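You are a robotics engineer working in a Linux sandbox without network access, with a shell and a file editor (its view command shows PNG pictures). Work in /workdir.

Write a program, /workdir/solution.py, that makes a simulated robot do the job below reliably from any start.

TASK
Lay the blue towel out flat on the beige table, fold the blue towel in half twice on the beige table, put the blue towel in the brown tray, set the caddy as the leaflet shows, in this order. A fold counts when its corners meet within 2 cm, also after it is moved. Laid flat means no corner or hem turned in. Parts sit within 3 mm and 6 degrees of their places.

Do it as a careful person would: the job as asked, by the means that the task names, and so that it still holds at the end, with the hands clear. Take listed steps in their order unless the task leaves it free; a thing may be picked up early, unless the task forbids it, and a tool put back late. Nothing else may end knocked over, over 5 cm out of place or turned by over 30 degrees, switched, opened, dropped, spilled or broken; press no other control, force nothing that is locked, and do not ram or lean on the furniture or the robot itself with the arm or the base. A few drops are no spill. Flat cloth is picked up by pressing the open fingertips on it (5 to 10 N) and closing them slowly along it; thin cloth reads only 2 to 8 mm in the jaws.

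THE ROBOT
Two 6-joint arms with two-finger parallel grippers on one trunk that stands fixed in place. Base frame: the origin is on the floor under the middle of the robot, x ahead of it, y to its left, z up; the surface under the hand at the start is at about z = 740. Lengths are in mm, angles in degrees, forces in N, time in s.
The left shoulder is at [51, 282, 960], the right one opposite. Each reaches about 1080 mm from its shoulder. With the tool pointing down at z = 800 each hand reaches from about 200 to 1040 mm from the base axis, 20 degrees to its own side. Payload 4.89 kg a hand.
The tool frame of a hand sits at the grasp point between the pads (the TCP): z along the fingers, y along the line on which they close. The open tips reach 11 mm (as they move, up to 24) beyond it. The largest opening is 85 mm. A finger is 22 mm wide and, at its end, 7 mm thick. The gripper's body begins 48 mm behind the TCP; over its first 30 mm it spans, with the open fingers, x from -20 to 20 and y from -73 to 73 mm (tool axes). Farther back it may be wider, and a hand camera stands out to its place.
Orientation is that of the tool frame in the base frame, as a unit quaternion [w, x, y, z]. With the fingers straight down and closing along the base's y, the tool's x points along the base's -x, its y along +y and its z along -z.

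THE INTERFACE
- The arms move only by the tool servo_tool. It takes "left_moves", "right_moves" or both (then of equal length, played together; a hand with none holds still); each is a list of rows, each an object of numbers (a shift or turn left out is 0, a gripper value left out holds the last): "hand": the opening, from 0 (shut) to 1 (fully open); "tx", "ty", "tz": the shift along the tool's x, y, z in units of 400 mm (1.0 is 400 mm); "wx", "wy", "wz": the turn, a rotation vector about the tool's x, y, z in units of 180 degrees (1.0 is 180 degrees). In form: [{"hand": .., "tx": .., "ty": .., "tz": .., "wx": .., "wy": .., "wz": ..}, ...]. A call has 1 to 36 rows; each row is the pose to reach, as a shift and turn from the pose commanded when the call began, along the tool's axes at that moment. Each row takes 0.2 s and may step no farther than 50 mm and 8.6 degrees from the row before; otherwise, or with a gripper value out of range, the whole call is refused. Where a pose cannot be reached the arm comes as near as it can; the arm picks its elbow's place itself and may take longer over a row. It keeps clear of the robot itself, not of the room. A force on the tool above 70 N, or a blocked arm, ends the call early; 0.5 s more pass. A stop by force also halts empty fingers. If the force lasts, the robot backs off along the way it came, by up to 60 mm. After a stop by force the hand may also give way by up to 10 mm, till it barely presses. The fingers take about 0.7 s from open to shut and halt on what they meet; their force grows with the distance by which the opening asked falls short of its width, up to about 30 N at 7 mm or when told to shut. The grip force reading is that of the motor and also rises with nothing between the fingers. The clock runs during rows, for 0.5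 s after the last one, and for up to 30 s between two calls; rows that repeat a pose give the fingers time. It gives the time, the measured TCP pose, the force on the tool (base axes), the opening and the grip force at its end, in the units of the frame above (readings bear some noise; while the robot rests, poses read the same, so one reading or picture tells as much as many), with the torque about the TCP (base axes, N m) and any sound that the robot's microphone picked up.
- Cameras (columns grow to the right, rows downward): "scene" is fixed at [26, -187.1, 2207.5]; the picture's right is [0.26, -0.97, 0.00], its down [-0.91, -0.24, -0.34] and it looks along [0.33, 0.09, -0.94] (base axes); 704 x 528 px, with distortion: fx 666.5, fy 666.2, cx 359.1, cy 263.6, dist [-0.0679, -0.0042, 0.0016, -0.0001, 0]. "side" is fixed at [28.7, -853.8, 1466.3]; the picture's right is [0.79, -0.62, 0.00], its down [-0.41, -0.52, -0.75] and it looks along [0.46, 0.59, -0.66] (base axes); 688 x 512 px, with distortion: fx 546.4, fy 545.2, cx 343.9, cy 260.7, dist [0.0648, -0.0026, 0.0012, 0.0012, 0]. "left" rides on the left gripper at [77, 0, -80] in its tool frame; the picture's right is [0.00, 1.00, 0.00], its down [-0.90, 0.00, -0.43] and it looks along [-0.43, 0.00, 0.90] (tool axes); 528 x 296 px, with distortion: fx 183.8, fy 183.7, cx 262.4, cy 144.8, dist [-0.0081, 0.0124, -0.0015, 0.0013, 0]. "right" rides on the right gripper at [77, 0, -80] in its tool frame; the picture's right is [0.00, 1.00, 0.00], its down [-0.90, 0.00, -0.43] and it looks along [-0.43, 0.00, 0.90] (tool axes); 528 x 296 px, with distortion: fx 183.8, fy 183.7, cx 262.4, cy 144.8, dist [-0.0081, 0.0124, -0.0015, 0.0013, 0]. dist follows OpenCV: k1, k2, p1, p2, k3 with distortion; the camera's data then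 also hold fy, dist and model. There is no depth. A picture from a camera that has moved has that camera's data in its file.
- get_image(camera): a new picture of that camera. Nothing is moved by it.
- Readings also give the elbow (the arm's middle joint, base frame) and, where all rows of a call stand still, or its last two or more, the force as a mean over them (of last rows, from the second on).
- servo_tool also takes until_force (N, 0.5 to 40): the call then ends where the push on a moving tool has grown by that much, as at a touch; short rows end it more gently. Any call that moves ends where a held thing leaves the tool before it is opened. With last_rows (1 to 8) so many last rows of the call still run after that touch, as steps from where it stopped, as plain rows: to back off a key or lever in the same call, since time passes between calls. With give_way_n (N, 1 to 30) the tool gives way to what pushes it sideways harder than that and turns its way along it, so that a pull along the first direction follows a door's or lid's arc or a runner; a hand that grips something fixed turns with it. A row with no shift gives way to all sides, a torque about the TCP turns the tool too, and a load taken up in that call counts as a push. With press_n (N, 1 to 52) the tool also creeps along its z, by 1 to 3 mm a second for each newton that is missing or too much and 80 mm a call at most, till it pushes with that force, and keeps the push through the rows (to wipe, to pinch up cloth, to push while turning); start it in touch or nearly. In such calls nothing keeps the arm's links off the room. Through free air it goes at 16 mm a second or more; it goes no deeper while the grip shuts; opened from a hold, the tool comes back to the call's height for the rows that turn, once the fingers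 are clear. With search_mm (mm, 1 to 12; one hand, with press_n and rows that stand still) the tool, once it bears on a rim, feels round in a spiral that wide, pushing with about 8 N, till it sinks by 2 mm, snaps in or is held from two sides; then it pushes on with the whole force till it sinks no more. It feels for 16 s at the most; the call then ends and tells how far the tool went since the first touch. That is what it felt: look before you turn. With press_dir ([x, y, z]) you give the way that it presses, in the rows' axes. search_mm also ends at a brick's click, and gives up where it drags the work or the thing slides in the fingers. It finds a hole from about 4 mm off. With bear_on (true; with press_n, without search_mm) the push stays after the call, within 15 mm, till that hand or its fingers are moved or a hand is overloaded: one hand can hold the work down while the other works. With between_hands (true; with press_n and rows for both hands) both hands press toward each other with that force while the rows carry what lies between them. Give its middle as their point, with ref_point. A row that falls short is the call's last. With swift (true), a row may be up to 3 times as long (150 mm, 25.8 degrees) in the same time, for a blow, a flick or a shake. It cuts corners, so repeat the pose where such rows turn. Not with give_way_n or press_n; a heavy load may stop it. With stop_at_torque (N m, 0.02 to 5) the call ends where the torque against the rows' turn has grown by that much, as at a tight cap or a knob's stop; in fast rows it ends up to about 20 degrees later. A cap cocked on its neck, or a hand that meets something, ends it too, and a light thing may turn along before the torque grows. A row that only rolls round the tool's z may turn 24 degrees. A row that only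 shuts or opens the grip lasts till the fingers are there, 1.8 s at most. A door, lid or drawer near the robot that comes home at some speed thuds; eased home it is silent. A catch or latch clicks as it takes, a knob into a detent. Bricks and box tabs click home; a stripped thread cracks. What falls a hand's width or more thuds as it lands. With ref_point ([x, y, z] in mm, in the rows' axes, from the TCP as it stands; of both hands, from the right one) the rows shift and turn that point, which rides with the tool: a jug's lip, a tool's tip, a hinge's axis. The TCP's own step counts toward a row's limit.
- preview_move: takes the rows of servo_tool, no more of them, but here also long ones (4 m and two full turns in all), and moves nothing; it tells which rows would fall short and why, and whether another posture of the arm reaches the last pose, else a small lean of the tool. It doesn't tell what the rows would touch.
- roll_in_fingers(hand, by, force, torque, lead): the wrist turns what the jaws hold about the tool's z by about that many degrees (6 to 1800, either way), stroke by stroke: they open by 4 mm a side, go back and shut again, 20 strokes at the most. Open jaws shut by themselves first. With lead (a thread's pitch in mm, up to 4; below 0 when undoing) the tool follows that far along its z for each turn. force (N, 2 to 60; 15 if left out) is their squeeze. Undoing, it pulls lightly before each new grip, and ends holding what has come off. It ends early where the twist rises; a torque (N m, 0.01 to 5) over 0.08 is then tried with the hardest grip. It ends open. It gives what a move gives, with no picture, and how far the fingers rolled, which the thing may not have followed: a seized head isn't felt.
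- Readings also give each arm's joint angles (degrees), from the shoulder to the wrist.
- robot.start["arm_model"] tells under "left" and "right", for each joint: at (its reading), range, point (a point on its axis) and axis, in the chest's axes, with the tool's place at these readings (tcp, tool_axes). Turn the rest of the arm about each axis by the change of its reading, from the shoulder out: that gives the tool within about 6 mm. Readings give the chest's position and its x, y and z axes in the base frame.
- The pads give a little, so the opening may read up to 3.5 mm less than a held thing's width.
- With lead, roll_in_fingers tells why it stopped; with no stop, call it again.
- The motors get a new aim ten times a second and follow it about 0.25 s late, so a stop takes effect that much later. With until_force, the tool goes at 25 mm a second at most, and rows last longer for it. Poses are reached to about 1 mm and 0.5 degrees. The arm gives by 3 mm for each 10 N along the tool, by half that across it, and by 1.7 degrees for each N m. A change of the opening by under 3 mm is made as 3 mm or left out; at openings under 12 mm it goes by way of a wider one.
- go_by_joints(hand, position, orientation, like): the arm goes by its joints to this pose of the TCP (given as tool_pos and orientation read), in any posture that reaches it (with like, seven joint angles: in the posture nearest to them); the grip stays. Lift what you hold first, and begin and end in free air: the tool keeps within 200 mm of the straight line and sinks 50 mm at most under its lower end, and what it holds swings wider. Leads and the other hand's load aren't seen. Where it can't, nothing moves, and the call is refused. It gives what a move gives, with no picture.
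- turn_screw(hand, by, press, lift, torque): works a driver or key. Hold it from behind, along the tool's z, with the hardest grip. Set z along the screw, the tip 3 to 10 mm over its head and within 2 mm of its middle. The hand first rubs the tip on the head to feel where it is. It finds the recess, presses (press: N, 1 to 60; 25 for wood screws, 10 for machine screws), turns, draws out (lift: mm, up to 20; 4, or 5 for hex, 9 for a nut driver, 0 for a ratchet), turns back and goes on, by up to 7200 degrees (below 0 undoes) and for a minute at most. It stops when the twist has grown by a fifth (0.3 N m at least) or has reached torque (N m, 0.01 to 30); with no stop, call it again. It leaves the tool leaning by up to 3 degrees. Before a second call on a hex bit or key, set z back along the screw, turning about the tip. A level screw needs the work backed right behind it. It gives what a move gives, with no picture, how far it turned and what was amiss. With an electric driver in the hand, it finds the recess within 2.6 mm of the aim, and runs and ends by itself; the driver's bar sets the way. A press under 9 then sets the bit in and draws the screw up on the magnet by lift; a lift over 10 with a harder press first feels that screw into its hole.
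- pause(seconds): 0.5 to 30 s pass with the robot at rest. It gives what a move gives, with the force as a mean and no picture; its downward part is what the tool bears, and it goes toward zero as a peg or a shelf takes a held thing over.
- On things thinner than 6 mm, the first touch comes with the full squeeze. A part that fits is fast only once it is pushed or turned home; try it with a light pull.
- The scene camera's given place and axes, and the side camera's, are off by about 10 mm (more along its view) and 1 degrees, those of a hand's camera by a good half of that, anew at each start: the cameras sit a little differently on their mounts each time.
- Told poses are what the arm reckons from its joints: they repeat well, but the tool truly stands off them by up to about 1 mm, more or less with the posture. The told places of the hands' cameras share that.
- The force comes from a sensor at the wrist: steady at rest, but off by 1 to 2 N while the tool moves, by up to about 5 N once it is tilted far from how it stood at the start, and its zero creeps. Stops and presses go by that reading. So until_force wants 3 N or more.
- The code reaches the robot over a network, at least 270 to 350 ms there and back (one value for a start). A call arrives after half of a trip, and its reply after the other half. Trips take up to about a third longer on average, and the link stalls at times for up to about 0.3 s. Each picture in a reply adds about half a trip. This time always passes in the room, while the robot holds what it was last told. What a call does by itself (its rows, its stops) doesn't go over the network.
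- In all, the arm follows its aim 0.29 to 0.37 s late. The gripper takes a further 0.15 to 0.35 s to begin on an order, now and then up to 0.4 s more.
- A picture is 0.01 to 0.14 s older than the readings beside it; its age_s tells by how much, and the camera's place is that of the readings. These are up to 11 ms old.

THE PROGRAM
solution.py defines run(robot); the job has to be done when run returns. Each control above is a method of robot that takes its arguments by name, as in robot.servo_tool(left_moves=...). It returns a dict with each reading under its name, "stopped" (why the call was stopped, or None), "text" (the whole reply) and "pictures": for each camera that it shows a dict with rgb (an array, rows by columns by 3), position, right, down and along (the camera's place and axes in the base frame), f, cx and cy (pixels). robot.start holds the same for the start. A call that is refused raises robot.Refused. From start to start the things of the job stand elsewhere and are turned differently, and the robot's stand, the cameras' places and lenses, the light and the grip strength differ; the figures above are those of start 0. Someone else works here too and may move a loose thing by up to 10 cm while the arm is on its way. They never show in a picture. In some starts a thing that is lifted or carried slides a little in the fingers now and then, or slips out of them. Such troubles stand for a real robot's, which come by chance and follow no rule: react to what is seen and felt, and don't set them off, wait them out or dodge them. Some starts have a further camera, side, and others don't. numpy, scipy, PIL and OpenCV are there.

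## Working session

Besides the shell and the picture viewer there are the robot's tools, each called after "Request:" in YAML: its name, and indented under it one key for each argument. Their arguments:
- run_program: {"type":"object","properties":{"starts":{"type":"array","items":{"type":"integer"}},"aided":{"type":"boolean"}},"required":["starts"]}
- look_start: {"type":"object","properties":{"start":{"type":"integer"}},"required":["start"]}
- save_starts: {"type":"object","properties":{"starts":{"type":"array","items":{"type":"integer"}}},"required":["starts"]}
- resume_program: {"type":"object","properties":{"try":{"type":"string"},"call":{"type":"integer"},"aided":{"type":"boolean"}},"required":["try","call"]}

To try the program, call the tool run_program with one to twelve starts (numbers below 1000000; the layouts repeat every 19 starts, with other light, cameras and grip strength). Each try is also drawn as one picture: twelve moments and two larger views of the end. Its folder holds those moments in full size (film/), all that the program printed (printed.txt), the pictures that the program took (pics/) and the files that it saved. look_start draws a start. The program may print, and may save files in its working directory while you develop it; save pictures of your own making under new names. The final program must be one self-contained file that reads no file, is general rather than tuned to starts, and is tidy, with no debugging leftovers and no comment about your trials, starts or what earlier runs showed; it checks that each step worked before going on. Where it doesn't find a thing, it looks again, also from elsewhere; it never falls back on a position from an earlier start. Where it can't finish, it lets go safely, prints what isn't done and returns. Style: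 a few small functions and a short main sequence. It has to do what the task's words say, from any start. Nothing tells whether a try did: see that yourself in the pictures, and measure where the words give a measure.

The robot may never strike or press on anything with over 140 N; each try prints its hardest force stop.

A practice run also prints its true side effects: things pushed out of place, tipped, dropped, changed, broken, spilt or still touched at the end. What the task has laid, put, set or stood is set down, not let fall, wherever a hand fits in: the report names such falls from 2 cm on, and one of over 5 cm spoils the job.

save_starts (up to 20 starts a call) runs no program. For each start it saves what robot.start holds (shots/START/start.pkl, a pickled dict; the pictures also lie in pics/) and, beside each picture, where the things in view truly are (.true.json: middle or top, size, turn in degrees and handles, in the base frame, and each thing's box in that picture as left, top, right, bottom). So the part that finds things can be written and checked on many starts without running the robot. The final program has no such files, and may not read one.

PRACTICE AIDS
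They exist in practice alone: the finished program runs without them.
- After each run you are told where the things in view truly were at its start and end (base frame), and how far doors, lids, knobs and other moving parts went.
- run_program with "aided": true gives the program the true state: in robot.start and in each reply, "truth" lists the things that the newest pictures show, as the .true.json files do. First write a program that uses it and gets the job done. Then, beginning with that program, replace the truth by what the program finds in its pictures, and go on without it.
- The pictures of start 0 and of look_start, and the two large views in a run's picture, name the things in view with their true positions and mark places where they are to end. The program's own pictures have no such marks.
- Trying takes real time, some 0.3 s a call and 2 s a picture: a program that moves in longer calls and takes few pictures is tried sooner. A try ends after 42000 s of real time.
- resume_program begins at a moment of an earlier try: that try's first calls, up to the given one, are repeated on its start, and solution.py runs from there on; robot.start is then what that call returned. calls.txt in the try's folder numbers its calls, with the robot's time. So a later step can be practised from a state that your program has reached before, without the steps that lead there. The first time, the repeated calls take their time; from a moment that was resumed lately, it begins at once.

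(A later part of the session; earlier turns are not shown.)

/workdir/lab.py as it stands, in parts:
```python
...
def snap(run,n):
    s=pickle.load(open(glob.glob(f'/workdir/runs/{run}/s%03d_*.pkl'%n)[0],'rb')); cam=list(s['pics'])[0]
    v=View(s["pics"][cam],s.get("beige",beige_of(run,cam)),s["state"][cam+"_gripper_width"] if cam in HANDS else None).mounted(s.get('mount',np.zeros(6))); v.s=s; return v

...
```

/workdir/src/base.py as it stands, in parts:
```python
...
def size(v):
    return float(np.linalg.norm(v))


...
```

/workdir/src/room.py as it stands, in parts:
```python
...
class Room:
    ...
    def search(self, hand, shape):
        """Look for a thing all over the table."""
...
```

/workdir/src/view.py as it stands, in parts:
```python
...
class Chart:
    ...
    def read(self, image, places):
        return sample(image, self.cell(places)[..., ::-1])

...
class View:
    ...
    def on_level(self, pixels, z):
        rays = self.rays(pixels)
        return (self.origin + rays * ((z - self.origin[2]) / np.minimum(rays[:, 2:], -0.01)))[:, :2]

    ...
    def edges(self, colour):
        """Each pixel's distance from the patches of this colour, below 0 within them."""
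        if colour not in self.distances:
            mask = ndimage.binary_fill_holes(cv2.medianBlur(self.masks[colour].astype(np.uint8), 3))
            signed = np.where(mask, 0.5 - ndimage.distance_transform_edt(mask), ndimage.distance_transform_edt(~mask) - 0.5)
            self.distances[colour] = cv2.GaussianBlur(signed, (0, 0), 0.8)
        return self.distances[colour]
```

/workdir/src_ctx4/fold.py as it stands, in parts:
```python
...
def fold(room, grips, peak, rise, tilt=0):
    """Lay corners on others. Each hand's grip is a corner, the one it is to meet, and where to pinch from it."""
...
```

```bash
cd /workdir && cp -r src src_ctx8 && grep -h "FLAT?" runs/02[78]*/log.txt | awk '{print}' | grep -v "inf" | awk '$5+0>0.9 || $4+0>0.9' | sort -k4 | head -100; cat ga.py
```

```text
FLAT? [278.9 473.1] 0.901 [17. 21.  5. 71.] [np.float64(0.31), np.float64(0.32), np.float64(0.31), np.float64(0.32)]
FLAT? [286.7 431.1] 0.927 [37. 14.  6. 13.] [np.float64(0.33), np.float64(0.26), np.float64(0.31), np.float64(0.34)]
FLAT? [281.8 453.9] 0.927 [59.  6. 13.  8.] [np.float64(0.31), np.float64(0.24), np.float64(0.34), np.float64(0.3)]
FLAT? [286.1 442.8] 0.932 [49. 11.  2. 13.] [np.float64(0.33), np.float64(0.25), np.float64(0.34), np.float64(0.33)]
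FLAT? [282.7 457.4] 0.934 [ 9. 60. 15.  7.] [np.float64(0.3), np.float64(0.33), np.float64(0.25), np.float64(0.31)]
FLAT? [295.8 455.4] 0.935 [23. 27. 42. 24.] [np.float64(0.32), np.float64(0.31), np.float64(0.3), np.float64(0.32)]
FLAT? [281.  456.5] 0.937 [14. 40. 13. 10.] [np.float64(0.31), np.float64(0.31), np.float64(0.23), np.float64(0.29)]
FLAT? [278.5 477.7] 0.943 [ 5. 32. 15. 23.] [np.float64(0.31), np.float64(0.34), np.float64(0.34), np.float64(0.32)]
FLAT? [291.9 456.7] 0.943 [18. 24. 32. 25.] [np.float64(0.31), np.float64(0.34), np.float64(0.33), np.float64(0.33)]
FLAT? [292.2 458.7] 0.954 [17. 22. 37. 23.] [np.float64(0.31), np.float64(0.35), np.float64(0.33), np.float64(0.33)]
FLAT? [280.3 470.8] 0.963 [ 6. 19. 12. 47.] [np.float64(0.33), np.float64(0.33), np.float64(0.31), np.float64(0.3)]
FLAT? [286.9 458.3] 0.970 [11. 33. 18.  5.] [np.float64(0.31), np.float64(0.35), np.float64(0.24), np.float64(0.37)]
FLAT? [290.4 459.9] 0.973 [ 16.  17.  30. 271.] [np.float64(0.29), np.float64(0.31), np.float64(0.42), np.float64(0.35)]
FLAT? [289.  458.3] 0.981 [14. 31. 14.  5.] [np.float64(0.3), np.float64(0.32), np.float64(0.27), np.float64(0.3)]
FLAT? [288.3 460.9] 0.985 [ 80.  11. 206.  16.] [np.float64(0.38), np.float64(0.31), np.float64(0.32)]
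FLAT? [287. 461.] 0.986 [ 14.  12.  26. 273.] [np.float64(0.29), np.float64(0.32), np.float64(0.32)]
FLAT? [288.3 458.7] 0.987 [13. 21. 18.  8.] [np.float64(0.31), np.float64(0.35), np.float64(0.26), np.float64(0.31)]
FLAT? [287.3 458.5] 0.988 [20. 24. 20.  5.] [np.float64(0.33), np.float64(0.36), np.float64(0.32), np.float64(0.31)]
FLAT? [281.3 463.5] 0.993 [ 8. 25.  9. 23.] [np.float64(0.32), np.float64(0.32), np.float64(0.34), np.float64(0.31)]
FLAT? [285.4 460.8] 0.996 [12. 24. 11.  8.] [np.float64(0.29), np.float64(0.3), np.float64(0.31), np.float64(0.3)]
FLAT? [286.6 460.2] 0.997 [ 10.  12.  19. 273.] [np.float64(0.3), np.float64(0.33), np.float64(0.33)]
FLAT? [286.  463.4] 1.000 [13. 58. 15.  7.] [np.float64(0.32), np.float64(0.35), np.float64(0.33), np.float64(0.38), np.float64(0.41)]
FLAT? [282.5 458.4] 1.003 [ 10.  13.   5. 268.] [np.float64(0.31), np.float64(0.3), np.float64(0.41), np.float64(0.4), np.float64(0.33)]
FLAT? [285.7 460.9] 1.004 [  9.  12.  18. 272.] [np.float64(0.31), np.float64(0.32), np.float64(0.31)]
FLAT? [286.3 458.3] 1.005 [14. 16. 16.  9.] [np.float64(0.32), np.float64(0.38), np.float64(0.31), np.float64(0.31)]
FLAT? [287.8 463.2] 1.006 [15. 13. 49.  7.] [np.float64(0.31), np.float64(0.38), np.float64(0.42), np.float64(0.31), np.float64(0.3)]
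FLAT? [285. 460.] 1.007 [17. 12. 15.  6.] [np.float64(0.34), np.float64(0.33), np.float64(0.33), np.float64(0.3)]
FLAT? [287.  471.4] 1.008 [ 52. 285.  13.  11.] [np.float64(0.36), np.float64(0.31), np.float64(0.32)]
FLAT? [287.8 462.6] 1.008 [21. 14.  9. 14.] [np.float64(0.33), np.float64(0.33), np.float64(0.34), np.float64(0.33)]
FLAT? [282.9 460.7] 1.010 [  7.   8.  10. 273.] [np.float64(0.29), np.float64(0.3), np.float64(0.33)]
FLAT? [282. 462.] 1.012 [12. 11. 16.  7.] [np.float64(0.31), np.float64(0.34), np.float64(0.35), np.float64(0.32)]
FLAT? [285.5 463.8] 1.013 [15. 13. 15.  8.] [np.float64(0.32), np.float64(0.34), np.float64(0.32), np.float64(0.33)]
FLAT? [283.4 465.9] 1.014 [ 9. 36. 11. 15.] [np.float64(0.33), np.float64(0.35), np.float64(0.32), np.float64(0.35)]
FLAT? [286.  460.5] 1.015 [  9. 271.  17.  14.] [np.float64(0.33), np.float64(0.36), np.float64(0.35)]
FLAT? [285.2 460.8] 1.015 [14. 12.  9. 12.] [np.float64(0.34), np.float64(0.33), np.float64(0.32), np.float64(0.32)]
FLAT? [283.5 467.6] 1.016 [16. 11. 31.  6.] [np.float64(0.31), np.float64(0.39), np.float64(0.29), np.float64(0.31)]
FLAT? [290.2 459.3] 1.016 [285.  16.   7.  10.] [np.float64(0.29), np.float64(0.33), np.float64(0.3)]
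FLAT? [283.4 465.3] 1.017 [13. 11. 36.  8.] [np.float64(0.31), np.float64(0.38), np.float64(0.31), np.float64(0.32)]
FLAT? [284.3 461.2] 1.018 [12. 15.  9. 11.] [np.float64(0.32), np.float64(0.3), np.float64(0.35), np.float64(0.33)]
FLAT? [283.5 462.2] 1.019 [12.  9. 10. 19.] [np.float64(0.29), np.float64(0.35), np.float64(0.35), np.float64(0.28)]
FLAT? [287.1 461.3] 1.020 [10. 15.  9. 21.] [np.float64(0.3), np.float64(0.36), np.float64(0.37), np.float64(0.31)]
FLAT? [285.8 464.4] 1.020 [14. 12. 14.  9.] [np.float64(0.31), np.float64(0.3), np.float64(0.35), np.float64(0.31)]
FLAT? [284. 466.] 1.021 [12. 16. 10. 11.] [np.float64(0.34), np.float64(0.32), np.float64(0.32), np.float64(0.32)]
FLAT? [284.7 465.7] 1.023 [11.  7. 11. 10.] [np.float64(0.31), np.float64(0.34), np.float64(0.31), np.float64(0.32)]
FLAT? [284. 460.] 1.023 [11. 12. 10. 10.] [np.float64(0.32), np.float64(0.33), np.float64(0.29), np.float64(0.32)]
FLAT? [286.6 462.3] 1.023 [13. 11. 13.  6.] [np.float64(0.32), np.float64(0.35), np.float64(0.32), np.float64(0.29)]
FLAT? [286.8 461.3] 1.024 [12. 12. 12.  9.] [np.float64(0.32), np.float64(0.37), np.float64(0.3), np.float64(0.31)]
FLAT? [288.9 462.2] 1.024 [16. 13. 10.  7.] [np.float64(0.31), np.float64(0.32), np.float64(0.32), np.float64(0.32)]
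FLAT? [283.7 464.7] 1.026 [ 7. 11. 10.  8.] [np.float64(0.32), np.float64(0.31), np.float64(0.32), np.float64(0.33)]
FLAT? [285.8 462.3] 1.026 [12. 10.  9.  7.] [np.float64(0.32), np.float64(0.35), np.float64(0.31), np.float64(0.33)]
FLAT? [285.5 463.1] 1.026 [14. 15.  8. 10.] [np.float64(0.32), np.float64(0.32), np.float64(0.36), np.float64(0.3)]
FLAT? [285.3 464.3] 1.027 [ 8. 13. 13.  8.] [np.float64(0.34), np.float64(0.31), np.float64(0.32), np.float64(0.33)]
FLAT? [289.6 461.2] 1.027 [12. 14.  4.  9.] [np.float64(0.29), np.float64(0.28), np.float64(0.34), np.float64(0.3)]
FLAT? [286.4 462.7] 1.028 [12.  9. 13.  9.] [np.float64(0.31), np.float64(0.32), np.float64(0.33), np.float64(0.34)]
FLAT? [287.9 462.1] 1.028 [16. 10.  9.  8.] [np.float64(0.31), np.float64(0.33), np.float64(0.34), np.float64(0.31)]
FLAT? [283.1 464.1] 1.029 [13. 10. 11. 11.] [np.float64(0.35), np.float64(0.3), np.float64(0.32), np.float64(0.33)]
FLAT? [288.4 462.9] 1.030 [12. 13.  6. 10.] [np.float64(0.3), np.float64(0.29), np.float64(0.37), np.float64(0.32)]
FLAT? [285.5 462.9] 1.030 [12. 15.  6. 13.] [np.float64(0.32), np.float64(0.34), np.float64(0.32), np.float64(0.3)]
FLAT? [286.4 466.3] 1.032 [10. 13.  9. 11.] [np.float64(0.3), np.float64(0.35), np.float64(0.32), np.float64(0.33)]
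FLAT? [285. 464.] 1.033 [ 8. 13. 10.  7.] [np.float64(0.33), np.float64(0.31), np.float64(0.32), np.float64(0.34)]
FLAT? [285.2 464.2] 1.034 [ 6. 12. 10.  8.] [np.float64(0.31), np.float64(0.32), np.float64(0.29), np.float64(0.33)]
FLAT? [281.1 472. ] 1.000 [ 9. 59. 15. 14.] [np.float64(0.33), np.float64(0.35), np.float64(0.31), np.float64(0.37)]
FLAT? [281.9 463. ] 1.015 [ 7.  7. 10.  7.] [np.float64(0.29), np.float64(0.31), np.float64(0.31), np.float64(0.31)]
import sys,glob,re,numpy as np
def C(l): return np.array(re.findall(r'\((-?\d+),(-?\d+),(-?\d+)\)',l),float)
f=lambda v:'%d,%d'%tuple(np.round(v))
want=sys.argv[2]; A=[]
for d in sorted(glob.glob('runs/'+sys.argv[1])):
    pre=None; line=''
    for l in open(d+'/log.txt'):
        w=l.split()
        if not w: continue
        if w[0]=='FOLLOW': pre=eval(re.search(r'(\{.*?\})',l)[1]); Cpre=C(l); n=w[1]
        if w[0]=='TAUT': taut=eval(re.search(r'(\{.*?\})',l)[1])
        if w[0]=='CARRY': pre=None
        if w[0]=='LAYERS' and w[1]==want and pre:
            seen=np.array(eval(re.search(r'seen (\[\[.*?\]\])',l)[1])); F=np.array(eval(re.search(r'in (\[\[.*?\]\])',l)[1])); c=C(l); low=np.array(pre[w[2]][1])
            idx=np.flatnonzero(np.linalg.norm(c[:,:2]-low,axis=1)<80); idx=idx[np.argsort(Cpre[idx,2])]
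            if want=='4': idx=np.r_[idx[:2],idx[2:][np.argsort(c[idx[2:],2])]]
            T=(c[idx,:2]-low)@F.T; S=(seen-low)@F.T; A.append((w[2],T,S))
            print(d[-2:],w[2][0],'x%d'%taut[w[2]],'true',' '.join(map(f,T)),'z%d'%(c[idx[-1],2]-740),'| seen',' '.join(map(f,S)),'| toperr',f(S[0]-T[-1]))
for h in ('left','right'):
    T=np.array([t for k,t,s in A if k==h and len(t)==int(want)])
    if len(T): print(h,'median',np.median(T,0).tolist(),'sd',T.std(0).round(1).tolist())
```

```bash
cd /workdir && python3 ga.py '028*' 2; python3 ga.py '028*' 4
```

```text
57 l x-6 true -3,5 -1,27 z36 | seen -3,33 -3,7 -1,5 | toperr -2,5
57 r x-7 true 0,-2 -18,-9 z9 | seen -17,-6 -20,-7 -20,-7 | toperr 1,3
57 l x3 true 10,-4 2,11 z14 | seen 2,10 1,14 11,-2 | toperr 0,-2
57 r x1 true 3,-4 9,-9 z23 | seen 4,-7 3,0 6,-8 | toperr -5,2
59 l x0 true 8,-1 -7,8 z13 | seen -5,7 -5,9 9,-1 | toperr 1,-1
59 r x3 true -3,1 5,-14 z17 | seen 4,-12 -1,3 6,-13 | toperr -1,1
59 l x-3 true -3,1 -12,13 z4 | seen -12,8 -12,11 -2,1 | toperr 0,-5
59 r x0 true -3,-1 -1,0 z15 | seen 1,2 1,2 1,2 | toperr 2,1
60 l x1 true 6,0 3,10 z15 | seen 6,12 6,3 8,1 | toperr 3,1
60 r x3 true 4,0 6,-9 z13 | seen 7,-9 6,-8 8,-10 | toperr 1,0
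61 l x-1 true -1,2 4,-9 z21 | seen 3,-10 2,-10 2,-10 | toperr -1,-1
61 r x2 true 7,-2 -5,10 z17 | seen -5,10 -6,13 15,-2 | toperr 0,0
61 l x0 true -3,1 3,-11 z18 | seen -1,-10 -4,1 1,-11 | toperr -4,0
61 r x4 true 7,4 3,13 z17 | seen 5,15 3,16 9,4 | toperr 2,2
62 l x1 true -2,0 3,7 z22 | seen 2,1 1,1 1,1 | toperr -1,-6
62 r x7 true -1,2 -1,-1 z11 | seen -2,-1 -1,0 -1,0 | toperr -2,0
62 l x0 true 11,-2 4,7 z21 | seen 4,7 3,10 12,-2 | toperr 0,0
62 r x3 true 4,-2 8,-10 z19 | seen 5,-9 5,-3 11,-11 | toperr -3,1
65 l x0 true 6,0 0,11 z20 | seen 0,11 0,15 10,1 | toperr 0,0
65 r x4 true 0,-1 4,-14 z11 | seen 4,-13 4,-14 4,-14 | toperr 0,1
65 l x-14 true -7,6 -30,25 z8 | seen -25,23 -29,26 -2,6 | toperr 6,-2
65 r x3 true 2,-4 4,-15 z6 | seen 3,-13 5,-14 5,-14 | toperr -1,2
67 l x1 true 3,2 -3,7 z12 | seen -3,8 -3,8 7,0 | toperr 1,1
67 r x2 true -1,-1 3,-15 z13 | seen 4,-14 3,-13 5,-15 | toperr 1,1
67 l x4 true 5,2 7,10 z22 | seen 6,9 6,3 6,3 | toperr -1,-2
67 r x3 true -3,-2 5,-10 z21 | seen -1,-8 -2,0 5,-11 | toperr -6,2
68 l x-4 true 8,-2 -2,9 z6 | seen -1,5 0,10 10,-1 | toperr 1,-4
68 r x4 true -3,1 -1,-6 z11 | seen -1,-6 -1,-6 -1,-6 | toperr 0,0
68 l x0 true 8,13 -3,24 z15 | seen -2,23 -3,29 10,13 | toperr 2,-1
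68 r x4 true -33,-6 -24,-12 z20 | seen -26,-13 -33,-5 -23,-15 | toperr -2,-1
69 l x2 true 5,-2 -1,9 z18 | seen -1,7 -1,11 9,-1 | toperr 0,-2
69 r x3 true -4,1 0,-8 z14 | seen 1,-7 -2,3 2,-7 | toperr 1,1
69 l x2 true 7,-4 -3,9 z11 | seen -2,10 -2,12 8,0 | toperr 1,1
69 r x0 true 3,-2 -2,-9 z11 | seen 1,-6 0,-7 0,-7 | toperr 3,3
69 l x2 true 9,-8 3,1 z18 | seen 4,4 3,5 9,-5 | toperr 0,2
69 r x4 true -3,1 5,-16 z17 | seen 6,-13 -1,3 13,-15 | toperr 2,2
75 l x1 true -2,1 3,7 z21 | seen -1,2 -1,2 1,1 | toperr -4,-5
75 r x4 true 4,-2 5,-8 z16 | seen 7,-6 4,3 9,-7 | toperr 1,2
75 l x4 true -6,5 1,-12 z17 | seen 0,-12 -4,5 2,-11 | toperr -2,0
75 r x4 true 3,-2 5,11 z19 | seen 5,12 5,1 9,-1 | toperr 0,1
left median [[4.775549999999995, 0.40009999999999946], [0.7815999999999893, 8.828999999999997]] sd [[5.5, 4.3], [8.0, 10.1]]
right median [[-0.2406000000000002, -1.2848000000000113], [3.5507999999999944, -8.761750000000006]] sd [[8.0, 2.2], [8.1, 8.5]]
57 r x0 true 8,17 1,-1 0,3 9,5 z23 | seen 13,4 0,4 2,0 | toperr 4,-1
57 r x0 true 5,1 -3,4 5,-3 5,2 z23 | seen 7,-2 0,4 6,-2 | toperr 2,-4
59 r x0 true 16,-9 2,-3 5,-2 10,7 z33 | seen 8,8 3,-1 17,-7 | toperr -2,1
59 r x0 true 1,0 2,0 -1,2 11,9 z27 | seen 12,12 -1,6 3,2 | toperr 2,3
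60 r x0 true 9,1 2,2 -1,-2 9,0 z22 | seen 11,-1 1,-2 1,-2 | toperr 2,-1
61 l x0 true 13,2 0,2 -6,0 9,8 z20 | seen 7,9 -5,0 -5,0 | toperr -2,1
61 l x0 true 10,2 1,6 0,-3 5,-1 z18 | seen 4,-1 -2,1 0,-3 | toperr -1,0
62 r x0 true 4,2 2,2 0,2 14,1 z26 | seen 16,0 0,4 2,0 | toperr 2,-1
62 r x0 true 8,0 -1,2 3,-11 12,-5 z20 | seen 12,-11 3,-12 3,-12 | toperr 0,-6
65 r x0 true 13,0 4,2 1,1 9,5 z27 | seen 11,8 2,3 4,1 | toperr 2,2
65 r x0 true 11,1 0,3 8,2 11,24 z28 | seen 13,24 3,3 3,3 | toperr 1,-1
67 r x0 true 13,0 0,5 3,-5 16,-1 z25 | seen 17,-3 3,-3 3,-3 | toperr 1,-3
67 r x0 true 6,0 0,4 -2,1 9,0 z21 | seen 11,0 -2,3 0,1 | toperr 2,0
68 r x0 true 9,0 3,1 1,-4 20,9 z27 | seen 20,8 1,-2 3,-4 | toperr 1,-1
68 r x0 true 5,1 -2,8 6,-4 8,2 z28 | seen 10,1 -1,10 8,-3 | toperr 2,0
69 r x0 true 10,-2 3,0 1,-6 6,2 z24 | seen 7,3 0,-1 2,-3 | toperr 1,1
69 r x0 true 8,0 0,-5 4,2 4,8 z23 | seen 4,12 0,-1 4,-3 | toperr -1,4
69 r x0 true 15,-9 3,-3 2,-5 14,2 z28 | seen 18,7 2,-1 16,-7 | toperr 4,5
75 r x0 true 4,0 1,2 2,0 13,-1 z24 | seen 13,0 3,1 3,1 | toperr 1,1
75 l x0 true 8,1 -8,10 -3,5 6,1 z26 | seen 5,2 -7,10 -3,4 | toperr 0,1
left median [[9.971999999999978, 1.6794000000000116], [0.48599999999997784, 6.100000000000023], [-3.448, -0.14959999999998844], [5.502, 0.5845999999999887]] sd [[2.4, 0.6], [4.3, 3.2], [2.2, 3.2], [1.7, 3.8]]
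right median [[8.18449999999999, 0.2571999999999877], [1.4563000000000006, 1.8975999999999773], [1.5023000000000004, -1.8811999999999773], [9.995599999999989, 1.891999999999977]] sd [[4.1, 5.2], [1.8, 3.1], [2.7, 3.6], [3.8, 6.3]]
```

```bash
cd /workdir && python3 - <<'E'
import glob,re,numpy as np
rows=[]
for d in sorted(glob.glob('runs/02[78]*')):
    last=None
    for l in open(d+'/log.txt'):
        if l.startswith('LOOK') and 'seetowel' in l: last=l
        if l.startswith('FLAT?') and last:
            m=re.match(r'FLAT\? \[(.*?)\] (\S+) \[(.*?)\]',l); sp=float(m[2]); g=[float(x) for x in m[3].split()]
            if sp>0.96:
                c=np.array(re.findall(r'\((-?\d+),(-?\d+),(-?\d+)\)',last),float)
                D=np.sort([np.linalg.norm(c[i,:2]-c[j,:2]) for i in range(4) for j in range(i)]).round()
                rows.append((max(g),sp,d[5:],last.split()[1],g,D,c[:,2]-740,last.strip().split("',")[-1]))
for r in sorted(rows,key=lambda r:r[0]):
    if r[0]>14: print(*r)
E
```

```text
15.0 1.026 027_start49 132 [14.0, 15.0, 8.0, 10.0] [269. 270. 442. 455. 523. 524.] [3. 3. 6. 3.]  0.99)
15.0 1.03 027_start50 43 [12.0, 15.0, 6.0, 13.0] [269. 270. 438. 455. 518. 525.] [ 6. 13.  3.  3.]  0.99)
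15.0 1.013 028_start61 51 [15.0, 13.0, 15.0, 8.0] [267. 272. 443. 449. 518. 525.] [ 3. 12.  5.  3.]  0.99)
15.0 1.018 028_start68 55 [12.0, 15.0, 9.0, 11.0] [270. 272. 438. 454. 519. 525.] [3. 9. 4. 3.]  0.99)
16.0 1.005 027_start42 59 [14.0, 16.0, 16.0, 9.0] [270. 272. 436. 453. 516. 525.] [ 3.  3.  6. 10.]  0.99)
16.0 1.021 027_start50 106 [12.0, 16.0, 10.0, 11.0] [271. 271. 435. 457. 522. 522.] [3. 3. 3. 3.]  0.99)
16.0 1.012 027_start56 121 [12.0, 11.0, 16.0, 7.0] [270. 272. 439. 454. 521. 523.] [3. 8. 3. 3.]  0.99)
16.0 1.028 028_start69 38 [16.0, 10.0, 9.0, 8.0] [271. 271. 443. 456. 522. 527.] [3. 9. 3. 3.]  0.99)
16.0 1.024 028_start69 88 [16.0, 13.0, 10.0, 7.0] [269. 269. 441. 456. 523. 523.] [ 6.  8. 14.  6.]  0.98)
17.0 1.007 028_start61 117 [17.0, 12.0, 15.0, 6.0] [264. 272. 441. 454. 521. 522.] [3. 9. 3. 3.]  0.99)
19.0 1.019 027_start52 41 [12.0, 9.0, 10.0, 19.0] [270. 270. 430. 458. 514. 525.] [ 7. 14.  3.  3.]  0.99)
21.0 1.02 027_start38 114 [10.0, 15.0, 9.0, 21.0] [268. 271. 441. 454. 521. 524.] [ 6.  3.  3. 12.]  1.0)
21.0 1.008 028_start65 58 [21.0, 14.0, 9.0, 14.0] [265. 272. 439. 454. 517. 526.] [3. 3. 8. 3.]  0.98)
21.0 0.987 028_start75 95 [13.0, 21.0, 18.0, 8.0] [262. 273. 437. 457. 519. 523.] [3. 3. 8. 4.]  0.97)
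24.0 0.996 028_start59 98 [12.0, 24.0, 11.0, 8.0] [256. 273. 434. 455. 514. 520.] [ 3. 16.  6.  7.]  0.97)
24.0 0.988 028_start75 58 [20.0, 24.0, 20.0, 5.0] [265. 269. 437. 453. 514. 524.] [3. 9. 3. 5.]  0.97)
25.0 0.993 028_start65 115 [8.0, 25.0, 9.0, 23.0] [211. 267. 434. 457. 490. 518.] [7. 7. 3. 6.]  0.96)
31.0 1.016 028_start60 92 [16.0, 11.0, 31.0, 6.0] [216. 271. 421. 455. 474. 525.] [ 3.  3. 16.  3.]  0.98)
31.0 0.981 028_start62 134 [14.0, 31.0, 14.0, 5.0] [250. 267. 429. 456. 507. 517.] [13.  5.  3.  9.]  0.95)
33.0 0.97 027_start43 49 [11.0, 33.0, 18.0, 5.0] [235. 272. 424. 429. 473. 518.] [ 8.  3. 27.  3.]  0.94)
36.0 1.014 027_start39 113 [9.0, 36.0, 11.0, 15.0] [222. 270. 430. 452. 485. 523.] [3. 3. 3. 3.]  0.99)
36.0 1.017 028_start60 98 [13.0, 11.0, 36.0, 8.0] [219. 269. 422. 456. 477. 524.] [3. 3. 7. 3.]  0.98)
47.0 0.963 027_start50 100 [6.0, 19.0, 12.0, 47.0] [199. 268. 446. 447. 488. 517.] [3. 4. 3. 3.]  0.93)
49.0 1.006 028_start60 104 [15.0, 13.0, 49.0, 7.0] [217. 267. 412. 457. 464. 526.] [3. 3. 5. 3.]  0.98)
58.0 1.0 027_start39 107 [13.0, 58.0, 15.0, 7.0] [210. 273. 422. 439. 455. 527.] [3. 4. 3. 3.]  0.97)
59.0 1.0 027_start43 81 [9.0, 59.0, 15.0, 14.0] [185. 272. 403. 435. 451. 522.] [17.  3.  5.  3.]  0.96)
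206.0 0.985 027_start52 115 [80.0, 11.0, 206.0, 16.0] [206. 272. 391. 420. 440. 527.] [ 3.  3.  4. 10.]  0.96)
268.0 1.003 028_start75 145 [10.0, 13.0, 5.0, 268.0] [227. 275. 402. 452. 461. 524.] [3. 3. 3. 3.]  0.99)
271.0 1.015 027_start43 88 [9.0, 271.0, 17.0, 14.0] [269. 271. 442. 450. 519. 524.] [ 3. -2.  6.  3.]  0.99)
271.0 0.973 027_start53 79 [16.0, 17.0, 30.0, 271.0] [272. 277. 408. 454. 507. 514.] [ 7.  3.  3. 17.]  0.96)
272.0 1.004 027_start53 122 [9.0, 12.0, 18.0, 272.0] [269. 276. 432. 456. 519. 523.] [ 7.  3.  3. 16.]  0.99)
273.0 0.986 027_start53 114 [14.0, 12.0, 26.0, 273.0] [270. 277. 418. 455. 512. 518.] [ 7.  3.  3. 17.]  0.97)
273.0 0.997 027_start53 118 [10.0, 12.0, 19.0, 273.0] [270. 276. 428. 455. 515. 522.] [ 7.  3.  3. 16.]  0.98)
273.0 1.01 027_start53 126 [7.0, 8.0, 10.0, 273.0] [269. 276. 437. 452. 521. 521.] [ 7.  3.  3. 16.]  0.99)
285.0 1.016 027_start49 126 [285.0, 16.0, 7.0, 10.0] [263. 266. 440. 453. 517. 521.] [10.  3.  7. 10.]  0.99)
285.0 1.008 027_start50 37 [52.0, 285.0, 13.0, 11.0] [218. 273. 432. 444. 471. 530.] [ 6. 11.  3.  3.]  0.97)
```

```bash
cd /workdir && cat labc.py lab.py mock.py m1.py | head -220
```

```text
from lab import *
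import types
for f in ('room','parts','cloth'): exec(open('/workdir/src/%s.py'%f).read())
def cloth_of(run,n,z=744):
    v=snap(run,n); room=types.SimpleNamespace(zone=v.s['zone'],table=v.s['table']); c=Cloth(room,v,z)
    t=v.s['state'].get('truth'); t=t.get('things',t) if isinstance(t,dict) else t
    c.truth=next((a for a in t or [] if a['name']=='blue towel'),None)
    return c
def plan_rgb(c,zoom=2,pad=15):
    im=np.dstack([c.view.plan(c.view.rgb[...,k].astype(np.float32),c.chart,c.z) for k in range(3)])
    lo=np.maximum(c.chart.cell(c.points.min(0)).astype(int)-pad,0); hi=c.chart.cell(c.points.max(0)).astype(int)+pad
    im=im[lo[0]:hi[0],lo[1]:hi[1]]; im=np.clip(im*200/np.percentile(im,90),0,255).astype(np.uint8)
    im=cv2.resize(im,None,fx=zoom,fy=zoom,interpolation=cv2.INTER_CUBIC)
    def px(p): q=(c.chart.cell(p)-lo+0.5)*zoom; return (int(q[1]),int(q[0]))
    return im,px
import pickle,glob,sys,json,time
exec(open('/workdir/src/base.py').read()); exec(open('/workdir/src/view.py').read()); exec(open('/workdir/src/shapes.py').read())
TR=pickle.load(open('/workdir/truth.pkl','rb'))
def snaps(run,tag=None):
    out=[]
    for f in sorted(glob.glob(f'/workdir/runs/{run}/s[0-9]*.pkl')):
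        if tag is None or f.split('/')[-1][5:-4] in tag.split(','): out.append(pickle.load(open(f,'rb')))
    return out
def views(run,tag,cam): return [View(s["pics"][cam],s.get("beige",beige_of(run,cam)),s["state"][cam+"_gripper_width"] if cam in HANDS else None).mounted(s.get("mount",np.zeros(6))) for s in snaps(run,tag) if cam in s['pics']]
def tile(ims,cols,name='a'):
    H=max(i.shape[0] for i in ims); W=max(i.shape[1] for i in ims)
    ims=[i if i.ndim==3 else np.dstack([i]*3) for i in ims]
    ims=[np.pad(i,((0,H-i.shape[0]),(0,W-i.shape[1]),(0,0))) for i in ims]
    while len(ims)%cols: ims.append(np.zeros_like(ims[0]))
    cv2.imwrite(f'/workdir/v/{name}.png',np.vstack([np.hstack(ims[k:k+cols]) for k in range(0,len(ims),cols)])[:,:,::-1])
S9=[1,4,5,8,9,12,14,15,16,18]
np.set_printoptions(precision=2,suppress=True,linewidth=200)
COL={'beige':(200,180,120),'white':(255,255,255),'teal':(0,200,150),'brown':(130,60,0),'pink':(255,100,200),'blue':(0,60,255)}
def painted(v):
    o=np.zeros_like(v.rgb)
    for n,c in COL.items(): o[v.masks[n]]=c
    return o

NM={'mug':('tooth mug',MUG),'jar':('bud jar',JAR),'lid':('jar lid',LID),'dish':('guest soap dish',DISH),'soap':('pink guest soap',SOAP),'caddy':('basin caddy',CADDY),'tray':('towel tray',TRAY)}
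def true_pose(k,tag):
    t=TR[k][NM[tag][0]]; return np.array([*t['centre'][:2],t['yaw']+(90 if tag in('dish','soap','tray') else 0)])
def snap(run,n):
    s=pickle.load(open(glob.glob(f'/workdir/runs/{run}/s%03d_*.pkl'%n)[0],'rb')); cam=list(s['pics'])[0]
    v=View(s["pics"][cam],s.get("beige",beige_of(run,cam)),s["state"][cam+"_gripper_width"] if cam in HANDS else None).mounted(s.get('mount',np.zeros(6))); v.s=s; return v

import functools
@functools.lru_cache(None)
def beige_of(run,cam):
    for f in sorted(glob.glob(f'/workdir/runs/{run}/s[0-9]*.pkl')):
        s=pickle.load(open(f,'rb'))
        if cam in s['pics']: return table_tint(s['pics'][cam]['rgb'])
# kinematic mock: checks rows, renders a rectangle of towel whose size follows the stage
import os,sys,pickle,copy as cp,numpy as np,cv2
os.makedirs('/tmp/mock',exist_ok=True); os.chdir('/tmp/mock')
out=sys.stdout
exec(open('/workdir/solution.py').read())
K=int(sys.argv[1]); S=pickle.load(open(f'/workdir/shots/{K}/start.pkl','rb')); T=pickle.load(open('/workdir/truth.pkl','rb'))[K]
class Mock:
    class Refused(Exception): pass
    def __init__(s): s.start=S; s.st={k:cp.deepcopy(v) for k,v in S.items() if k!='pictures'}; s.st['stopped']=None; s.rect=None; s.n=0
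    def R(s,h): return Rotation.from_quat(np.roll(s.st[h+'_orientation'],-1))
    def servo_tool(s,left_moves=None,right_moves=None,**o):
        if left_moves and right_moves: assert len(left_moves)==len(right_moves)
        s.st['stopped']=None
        for h,rows in (('left',left_moves),('right',right_moves)):
            if not rows: continue
            assert 1<=len(rows)<=36
            p,r=np.zeros(3),Rotation.identity(); P,R=np.array(s.st[h+'_tool_pos']),s.R(h)
            for w in rows:
                q,t=np.array([w['tx'],w['ty'],w['tz']])*400,Rotation.from_rotvec(np.array([w['wx'],w['wy'],w['wz']])*np.pi)
                assert size(q-p)<=50 and np.degrees((r.inv()*t).magnitude())<=8.6,('row',q-p,np.degrees((r.inv()*t).magnitude())); p,r=q,t
                z=(R*r).as_matrix()[:,2]; pos=P+R.apply(p); lean=unit(z[:2])*np.degrees(np.arccos(min(1,-z[2])))
                if distance(h,pos-242*z)<272: print('NEAR',h,pos.round(),lean.round(),file=out)
                if 'until_force' in o and pos[2]<768: s.st['stopped']='force on the tool changed'; break
            s.st[h+'_tool_pos']=P+R.apply(p); s.st[h+'_orientation']=np.roll((R*r).as_quat(),1); s.st[h+'_gripper_width']=max(w['hand']*85,5); s.st[h+'_grasp_force']=25
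            s.st['time']+=0.2*len(rows)/(1+bool(left_moves and right_moves))
        s.st['time']+=0.8
        return dict(s.st,text='')
    def get_image(s,camera):
        p=dict(S['pictures'][camera])
        if camera in HANDS:
            R=s.R(camera); p.update(position=s.st[camera+'_tool_pos']+R.apply([77,0,-80]),right=R.apply([0,1,0]),down=R.apply([-0.902,0,-0.431]),along=R.apply([-0.431,0,0.902]))
            v=View(p); H,W=p['rgb'].shape[:2]; xy=v.on_level(np.indices((W,H)).T.reshape(-1,2),745).reshape(H,W,2)
            im=np.zeros((H,W,3))+(200,180,140)
            im[(np.abs(xy-room.poses[TRAY][:2])<(160,115)).all(-1)]=(130,95,65)
            im[(np.abs(xy-s.rect[0])<np.array(s.rect[1])/2).all(-1)]=(60,115,180); p['rgb']=(im+np.random.randn(H,W,3)).astype(np.uint8)
        s.st['time']+=0.5
        return dict(s.st,pictures={camera:p})
robot=Mock(); room=Room(robot); tc=np.array(T['towel tray']['centre'][:2])+(160,380)
room.table=np.array([tc-(355,645),tc+(355,645)])
for sh in (CADDY,TRAY,*PARTS):
    t=T[TRUE[sh.name]]; room.poses[sh]=np.array([*t['centre'][:2],t['yaw']+90*(sh is TRAY)])
room.zone=Z=towel_zone(room)
for k,sh in enumerate(PARTS): room.poses[sh]=np.array([Z[0],Z[1]+420+40*k,0])
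robot.rect=(Z,(270,454))
_lay=lay_edges
def lay_edges(rig,spots,z,lean):
    _lay(rig,spots,z,lean); h=[*spots][-1]; place,way=spots[h]
    if z<757: robot.rect=(Z-(67,0),(136,454))
    elif z>777: robot.rect=(room.poses[TRAY][:2],(235,136))
_sw=turn_over
def turn_over(room,turns,edge,lean):
    t=[*turns.values()][0]
    robot.rect=(Z-(67,0),(136,454)) if edge is HEM else (t.corner+t.aside*68-t.way*115,(136,230))
    return _sw(room,turns,edge,lean)
room.locate=lambda hand,shape,yaw,z=900:(room.look_from(hand,room.poses[shape],z,yaw),room.poses[shape])[1]
exec(open('/workdir/'+sys.argv[2]).read())
print('t',robot.st['time'],file=out)
cloth=see_towel(room,Z,1120)
_st=stretch
hem=long_hem(room,cloth,False,None); lay_from_tip(room,cloth,cloth.corners()[0,0])
stretch=lambda *a:(_st(*a),410)[1]
lay_from_hem(room,cloth,hem,1); put_down(room)
for h in HANDS: room.rig.go(h,width=0)
lay_out(room,dict.fromkeys(HANDS,0),-1); put_down(room)
corners,oe=fold_twice(room,lay_flat(room))
for n in CARRY: corners=carry_test(room,corners,oe,n)
put_in_tray(room,corners,oe)
```

```bash
cd /workdir && cat > gb.py <<'E'
from labc import *
import re
exec(open('/workdir/src/towel.py').read()); exec(open('/workdir/src/fold.py').read())
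def C(l): return np.array(re.findall(r'\((-?\d+),(-?\d+),(-?\d+)\)',l),float)
f=lambda v:'%d,%d'%tuple(np.round(v))
def spread(p): p=np.array(p); return np.linalg.norm(p[:,None]-p,axis=-1).max()
def outer(view,place,inwards,z):
    rim=view.on_level(np.argwhere((np.abs(view.edges("blue"))<0.6)&(view.clear>0))[:,::-1],z)
    rim=rim[np.linalg.norm(rim-place,axis=1)<45]
    return rim[np.argmin(rim@inwards.T@[[2.2,1],[1,2.2]],0)]
for d in sorted(glob.glob('runs/'+sys.argv[1])):
    pre=None
    for l in open(d+'/log.txt'):
        w=l.split()
        if not w: continue
        if w[0]=='FOLLOW': pre=eval(re.search(r'(\{.*?\})',l)[1]); Cpre=C(l)
        if w[0]=='LOOK': n=int(w[1])
        if w[0]=='CARRY': pre=None
        if w[0]=='LAYERS' and w[1]==sys.argv[2] and (pre or w[1]=='4'):
            seen=np.array(eval(re.search(r'seen (\[\[.*?\]\])',l)[1])); F=np.array(eval(re.search(r'in (\[\[.*?\]\])',l)[1])); c=C(l)
            L=int(w[1]); v=snap(d[5:],n); S=np.array([seen[0],*outer(v,seen.mean(0),F,740+4*L)])
            if L==2:
                low=np.array(pre[w[2]][1]); idx=np.flatnonzero(np.linalg.norm(c[:,:2]-low,axis=1)<80); idx=idx[np.argsort(Cpre[idx,2])]
                T=(c[idx[1],:2]-c[idx[0],:2])@F.T
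                far=max(S[1:],key=lambda p:size(p-S[0])); lower=far if size(far-S[0])>6 else low
                print(d[-2:],w[2][0],'true',f(T),'%d'%size(T),'| est',f((S[0]-lower)@F.T),'%d'%size(S[0]-lower),'pre' if lower is low else '', '| pre',f((S[0]-low)@F.T),'| seen',' '.join(map(f,(S[0]-S[1:])@F.T)))
            else:
                print(d[-2:],'fold' if pre else 'carry','true %.0f'%spread(c[:,:2]),'old %.0f new %.0f'%(spread(seen),spread(S)),' '.join(map(f,(c[:,:2]-S[0])@F.T)),'|',' '.join(map(f,(S[1:]-S[0])@F.T)))
E
python3 gb.py '028*' 2; python3 gb.py '028*' 4 | sort -k4 -n
```

```text
57 l true 2,22 22 | est -2,28 28  | pre -3,33 | seen 1,26 -2,28
57 r true -18,-6 18 | est -17,-6 18 pre | pre -17,-6 | seen 4,0 3,2
57 l true -8,15 16 | est -11,14 17  | pre 2,10 | seen 2,-5 -11,14
57 r true 7,-5 8 | est 4,-7 8 pre | pre 4,-7 | seen -1,0 -1,2
59 l true -14,9 16 | est -13,8 15  | pre -5,7 | seen 2,-3 -13,8
59 r true 8,-15 17 | est 7,-16 16  | pre 4,-12 | seen 7,-16 -3,2
59 l true -10,11 14 | est -11,7 13  | pre -12,8 | seen 2,-5 -11,7
59 r true 2,1 2 | est 1,2 1 pre | pre 1,2 | seen 2,-1 -1,2
60 l true -3,10 10 | est -4,12 12  | pre 6,12 | seen 0,10 -4,12
60 r true 2,-9 9 | est 7,-9 11 pre | pre 7,-9 | seen 2,-1 1,1
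61 l true 6,-11 12 | est 3,-10 9 pre | pre 3,-10 | seen 2,0 1,1
61 r true -12,11 16 | est -15,12 19  | pre -5,10 | seen 2,-3 -15,12
61 l true 7,-11 13 | est 4,-12 12  | pre -1,-10 | seen 4,-12 -2,2
61 r true -4,9 9 | est -5,13 14  | pre 5,15 | seen -2,11 -5,13
62 l true 4,7 8 | est 2,1 1 pre | pre 2,1 | seen 3,-1 0,1
62 r true 0,-3 3 | est -2,-1 2 pre | pre -2,-1 | seen 0,-1 -3,1
62 l true -6,9 10 | est -8,9 12  | pre 4,7 | seen 2,-4 -8,9
62 r true 4,-8 8 | est 5,-9 10 pre | pre 5,-9 | seen -1,0 -2,1
65 l true -6,11 12 | est -7,9 11  | pre 0,11 | seen 1,-5 -7,9
65 r true 4,-13 13 | est 4,-13 13 pre | pre 4,-13 | seen 1,-1 0,1
65 l true -24,19 30 | est -20,16 26  | pre -25,23 | seen 6,-5 -20,16
65 r true 2,-11 11 | est 3,-13 13 pre | pre 3,-13 | seen 0,0 -1,2
67 l true -6,5 7 | est -7,7 9  | pre -3,8 | seen 2,-1 -7,7
67 r true 4,-14 14 | est 4,-14 14 pre | pre 4,-14 | seen 1,0 0,1
67 l true 2,8 8 | est 0,7 6  | pre 6,9 | seen 1,5 0,7
67 r true 7,-9 11 | est 2,-9 8  | pre -1,-8 | seen 2,-9 -4,2
68 l true -10,11 14 | est -11,8 13  | pre -1,5 | seen 1,-5 -11,8
68 r true 1,-7 7 | est -1,-6 6 pre | pre -1,-6 | seen 2,-1 0,1
68 l true -11,11 15 | est -12,12 17  | pre -2,23 | seen 2,-6 -12,12
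68 r true 9,-6 10 | est 8,-8 11  | pre -26,-13 | seen 8,-8 2,1
69 l true -6,11 12 | est -7,8 10  | pre -1,7 | seen 2,-6 -7,8
69 r true 4,-9 9 | est 1,-7 6 pre | pre 1,-7 | seen 1,-2 -1,1
69 l true -10,13 16 | est -10,12 15  | pre -2,10 | seen 2,-2 -10,12
69 r true -5,-7 8 | est 1,-6 5 pre | pre 1,-6 | seen 3,0 2,2
69 l true -5,9 10 | est -6,10 11  | pre 4,4 | seen 2,-2 -6,10
69 r true 8,-16 17 | est 6,-13 14 pre | pre 6,-13 | seen 2,0 0,2
75 l true 5,6 7 | est -1,2 2 pre | pre -1,2 | seen 2,-1 0,1
75 r true 2,-6 6 | est 7,-6 8 pre | pre 7,-6 | seen 1,-2 -3,2
75 l true 7,-18 19 | est 0,-12 12 pre | pre 0,-12 | seen -1,-1 -3,1
75 r true 2,13 13 | est -1,13 13  | pre 5,12 | seen 2,11 -1,13
69 fold true 9 old 8 new 9 -1,-1 -6,-9 -4,-3 3,-5 | -8,-5 -4,-8
60 carry true 10 old 10 new 12 -1,0 -12,0 -8,2 -5,2 | -12,1 -11,-1
60 fold true 10 old 10 new 12 -2,1 -12,-1 -9,3 -2,2 | -12,0 -10,-2
65 carry true 10 old 5 new 6 -1,-1 -5,-2 0,-3 5,-1 | -6,-1 -4,-3
57 fold true 11 old 10 new 13 -2,3 -10,6 -2,-1 -2,4 | -9,7 0,-1
61 fold true 11 old 6 new 6 -4,-2 1,0 6,3 -3,7 | -6,0 -4,-3
67 fold true 11 old 13 new 14 -2,0 -13,0 -11,4 -5,0 | -14,3 -11,0
65 fold true 12 old 10 new 11 -2,-2 -10,-7 -7,-6 2,-7 | -11,-4 -7,-7
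75 fold true 12 old 10 new 13 -12,2 -10,0 -1,-1 -12,0 | -13,4 -10,0
57 carry true 13 old 17 new 16 -6,5 -10,8 0,-1 -2,3 | -10,9 3,-1
59 fold true 13 old 15 new 16 -2,-3 -13,-10 -10,-12 -11,-12 | -15,-6 -9,-12
62 fold true 14 old 16 new 17 -14,1 -12,1 -2,1 -16,2 | -17,2 -14,-2
68 fold true 14 old 16 new 17 -5,0 -11,6 -4,-5 -2,0 | -12,7 -2,-7
69 fold true 14 old 15 new 16 4,-12 -4,-17 0,-10 1,-4 | -4,-13 -1,-16
62 fold true 15 old 9 new 11 -9,0 0,6 -4,11 -13,13 | -11,0 -8,-3
69 fold true 15 old 17 new 18 -4,-5 -16,-12 -15,-10 -2,-16 | -17,-8 -14,-10
60 carry true 16 old 17 new 18 -2,1 -11,3 -17,5 -9,-8 | -17,6 -7,-9
68 carry true 16 old 16 new 16 -1,0 -15,-7 -12,-1 -14,4 | -15,-6 -13,-8
59 fold true 17 old 19 new 12 9,-17 -6,-11 -3,-10 2,-1 | -7,-9 -4,-11
62 carry true 17 old 11 new 12 -11,4 1,4 -2,16 -7,19 | -11,4 -9,2
67 fold true 17 old 14 new 14 -4,3 -17,8 -14,-2 -1,3 | -14,1 -12,-2
68 carry true 17 old 15 new 14 -1,0 -14,-3 -15,1 0,-6 | -14,-1 -11,-4
59 carry true 18 old 17 new 18 0,-1 -11,-14 -10,-16 1,-13 | -11,-14 -9,-15
61 carry true 18 old 17 new 19 -14,-12 0,1 1,-15 -7,-8 | -15,-11 -13,-14
57 fold true 19 old 12 new 13 -4,1 -13,-1 -12,-5 -5,13 | -13,0 -9,-5
61 fold true 19 old 15 new 15 -12,-9 2,-1 7,-7 -6,-7 | -14,-7 -11,-10
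75 fold true 19 old 15 new 18 0,-1 -9,3 -14,8 2,-1 | -14,9 -7,1
69 carry true 20 old 19 new 21 -1,-1 -8,-3 -9,1 6,-12 | -9,0 8,-12
68 fold true 22 old 22 new 22 -1,1 -19,-12 -17,-7 -11,-8 | -20,-11 -19,-12
65 carry true 23 old 22 new 23 -2,-20 -18,-16 -3,-21 -2,0 | -18,-14 -16,-17
65 fold true 23 old 22 new 23 -1,-22 -12,-21 -4,-22 -1,1 | -11,-20 -9,-22
68 carry true 27 old 30 new 30 -2,0 -12,-4 -19,2 -3,-19 | -19,3 -1,-20
67 carry true 31 old 9 new 10 0,0 -8,4 -5,5 22,-3 | -9,5 -6,3
57 carry true 32 old 4 new 3 32,3 26,4 15,-4 0,-1 | -1,0 1,-2
65 carry true 33 old 15 new 16 25,-20 16,-18 2,-15 1,2 | 2,-12 5,-15
68 carry true 34 old 37 new 37 -16,5 -30,20 -6,0 -2,2 | -30,21 -5,-1
69 carry true 34 old 16 new 17 34,-1 21,-2 11,-7 0,-1 | -1,3 13,-6
57 carry true 36 old 11 new 4 37,1 31,1 3,-1 1,1 | 1,1 3,-1
61 carry true 36 old 2 new 3 5,1 4,-2 41,1 33,3 | 0,0 3,-2
67 carry true 36 old 5 new 4 -1,-3 16,-1 35,-4 28,-7 | -2,1 1,-1
65 carry true 38 old 19 new 17 31,-20 20,-13 -7,-14 0,1 | -7,-13 -5,-16
68 carry true 42 old 21 new 23 23,0 -15,14 -3,0 1,0 | -15,16 0,0
75 carry true 53 old 1 new 3 0,0 20,9 51,16 51,1 | -2,2 0,0
59 carry true 54 old 28 new 4 52,-13 34,1 35,-7 1,1 | -1,3 1,1
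67 carry true 56 old 11 new 11 37,32 -10,7 -11,3 -2,-2 | -11,3 -8,2
69 carry true 59 old 28 new 3 58,-6 51,-16 40,-11 -1,-1 | -2,3 1,1
69 carry true 69 old 4 new 5 5,1 -3,-6 15,2 66,1 | -3,-2 0,-5
59 carry true 70 old 23 new 24 -12,5 -20,-11 -21,-13 47,-2 | -21,-9 -18,-13
62 carry true 72 old 8 new 8 -7,1 2,2 65,12 56,13 | -8,0 -6,-2
69 carry true 77 old 9 new 11 1,0 -9,2 -7,6 66,-12 | -9,5 -7,2
60 carry true 80 old 14 new 16 1,-1 -10,7 -12,9 65,-14 | -11,9 2,-1
62 carry true 82 old 20 new 19 -10,11 68,0 -2,2 -13,11 | -13,8 3,-1
65 carry true 87 old 3 new 2 0,0 53,-5 75,-8 87,-5 | -1,2 0,0
75 carry true 89 old 10 new 14 -12,9 75,-16 -2,0 -11,6 | -11,7 1,-1
57 carry true 96 old 18 new 11 0,2 -10,6 -3,2 84,-7 | -9,6 -1,0
61 carry true 178 old 14 new 16 -15,3 2,5 158,-57 -11,10 | -16,4 -14,2
```

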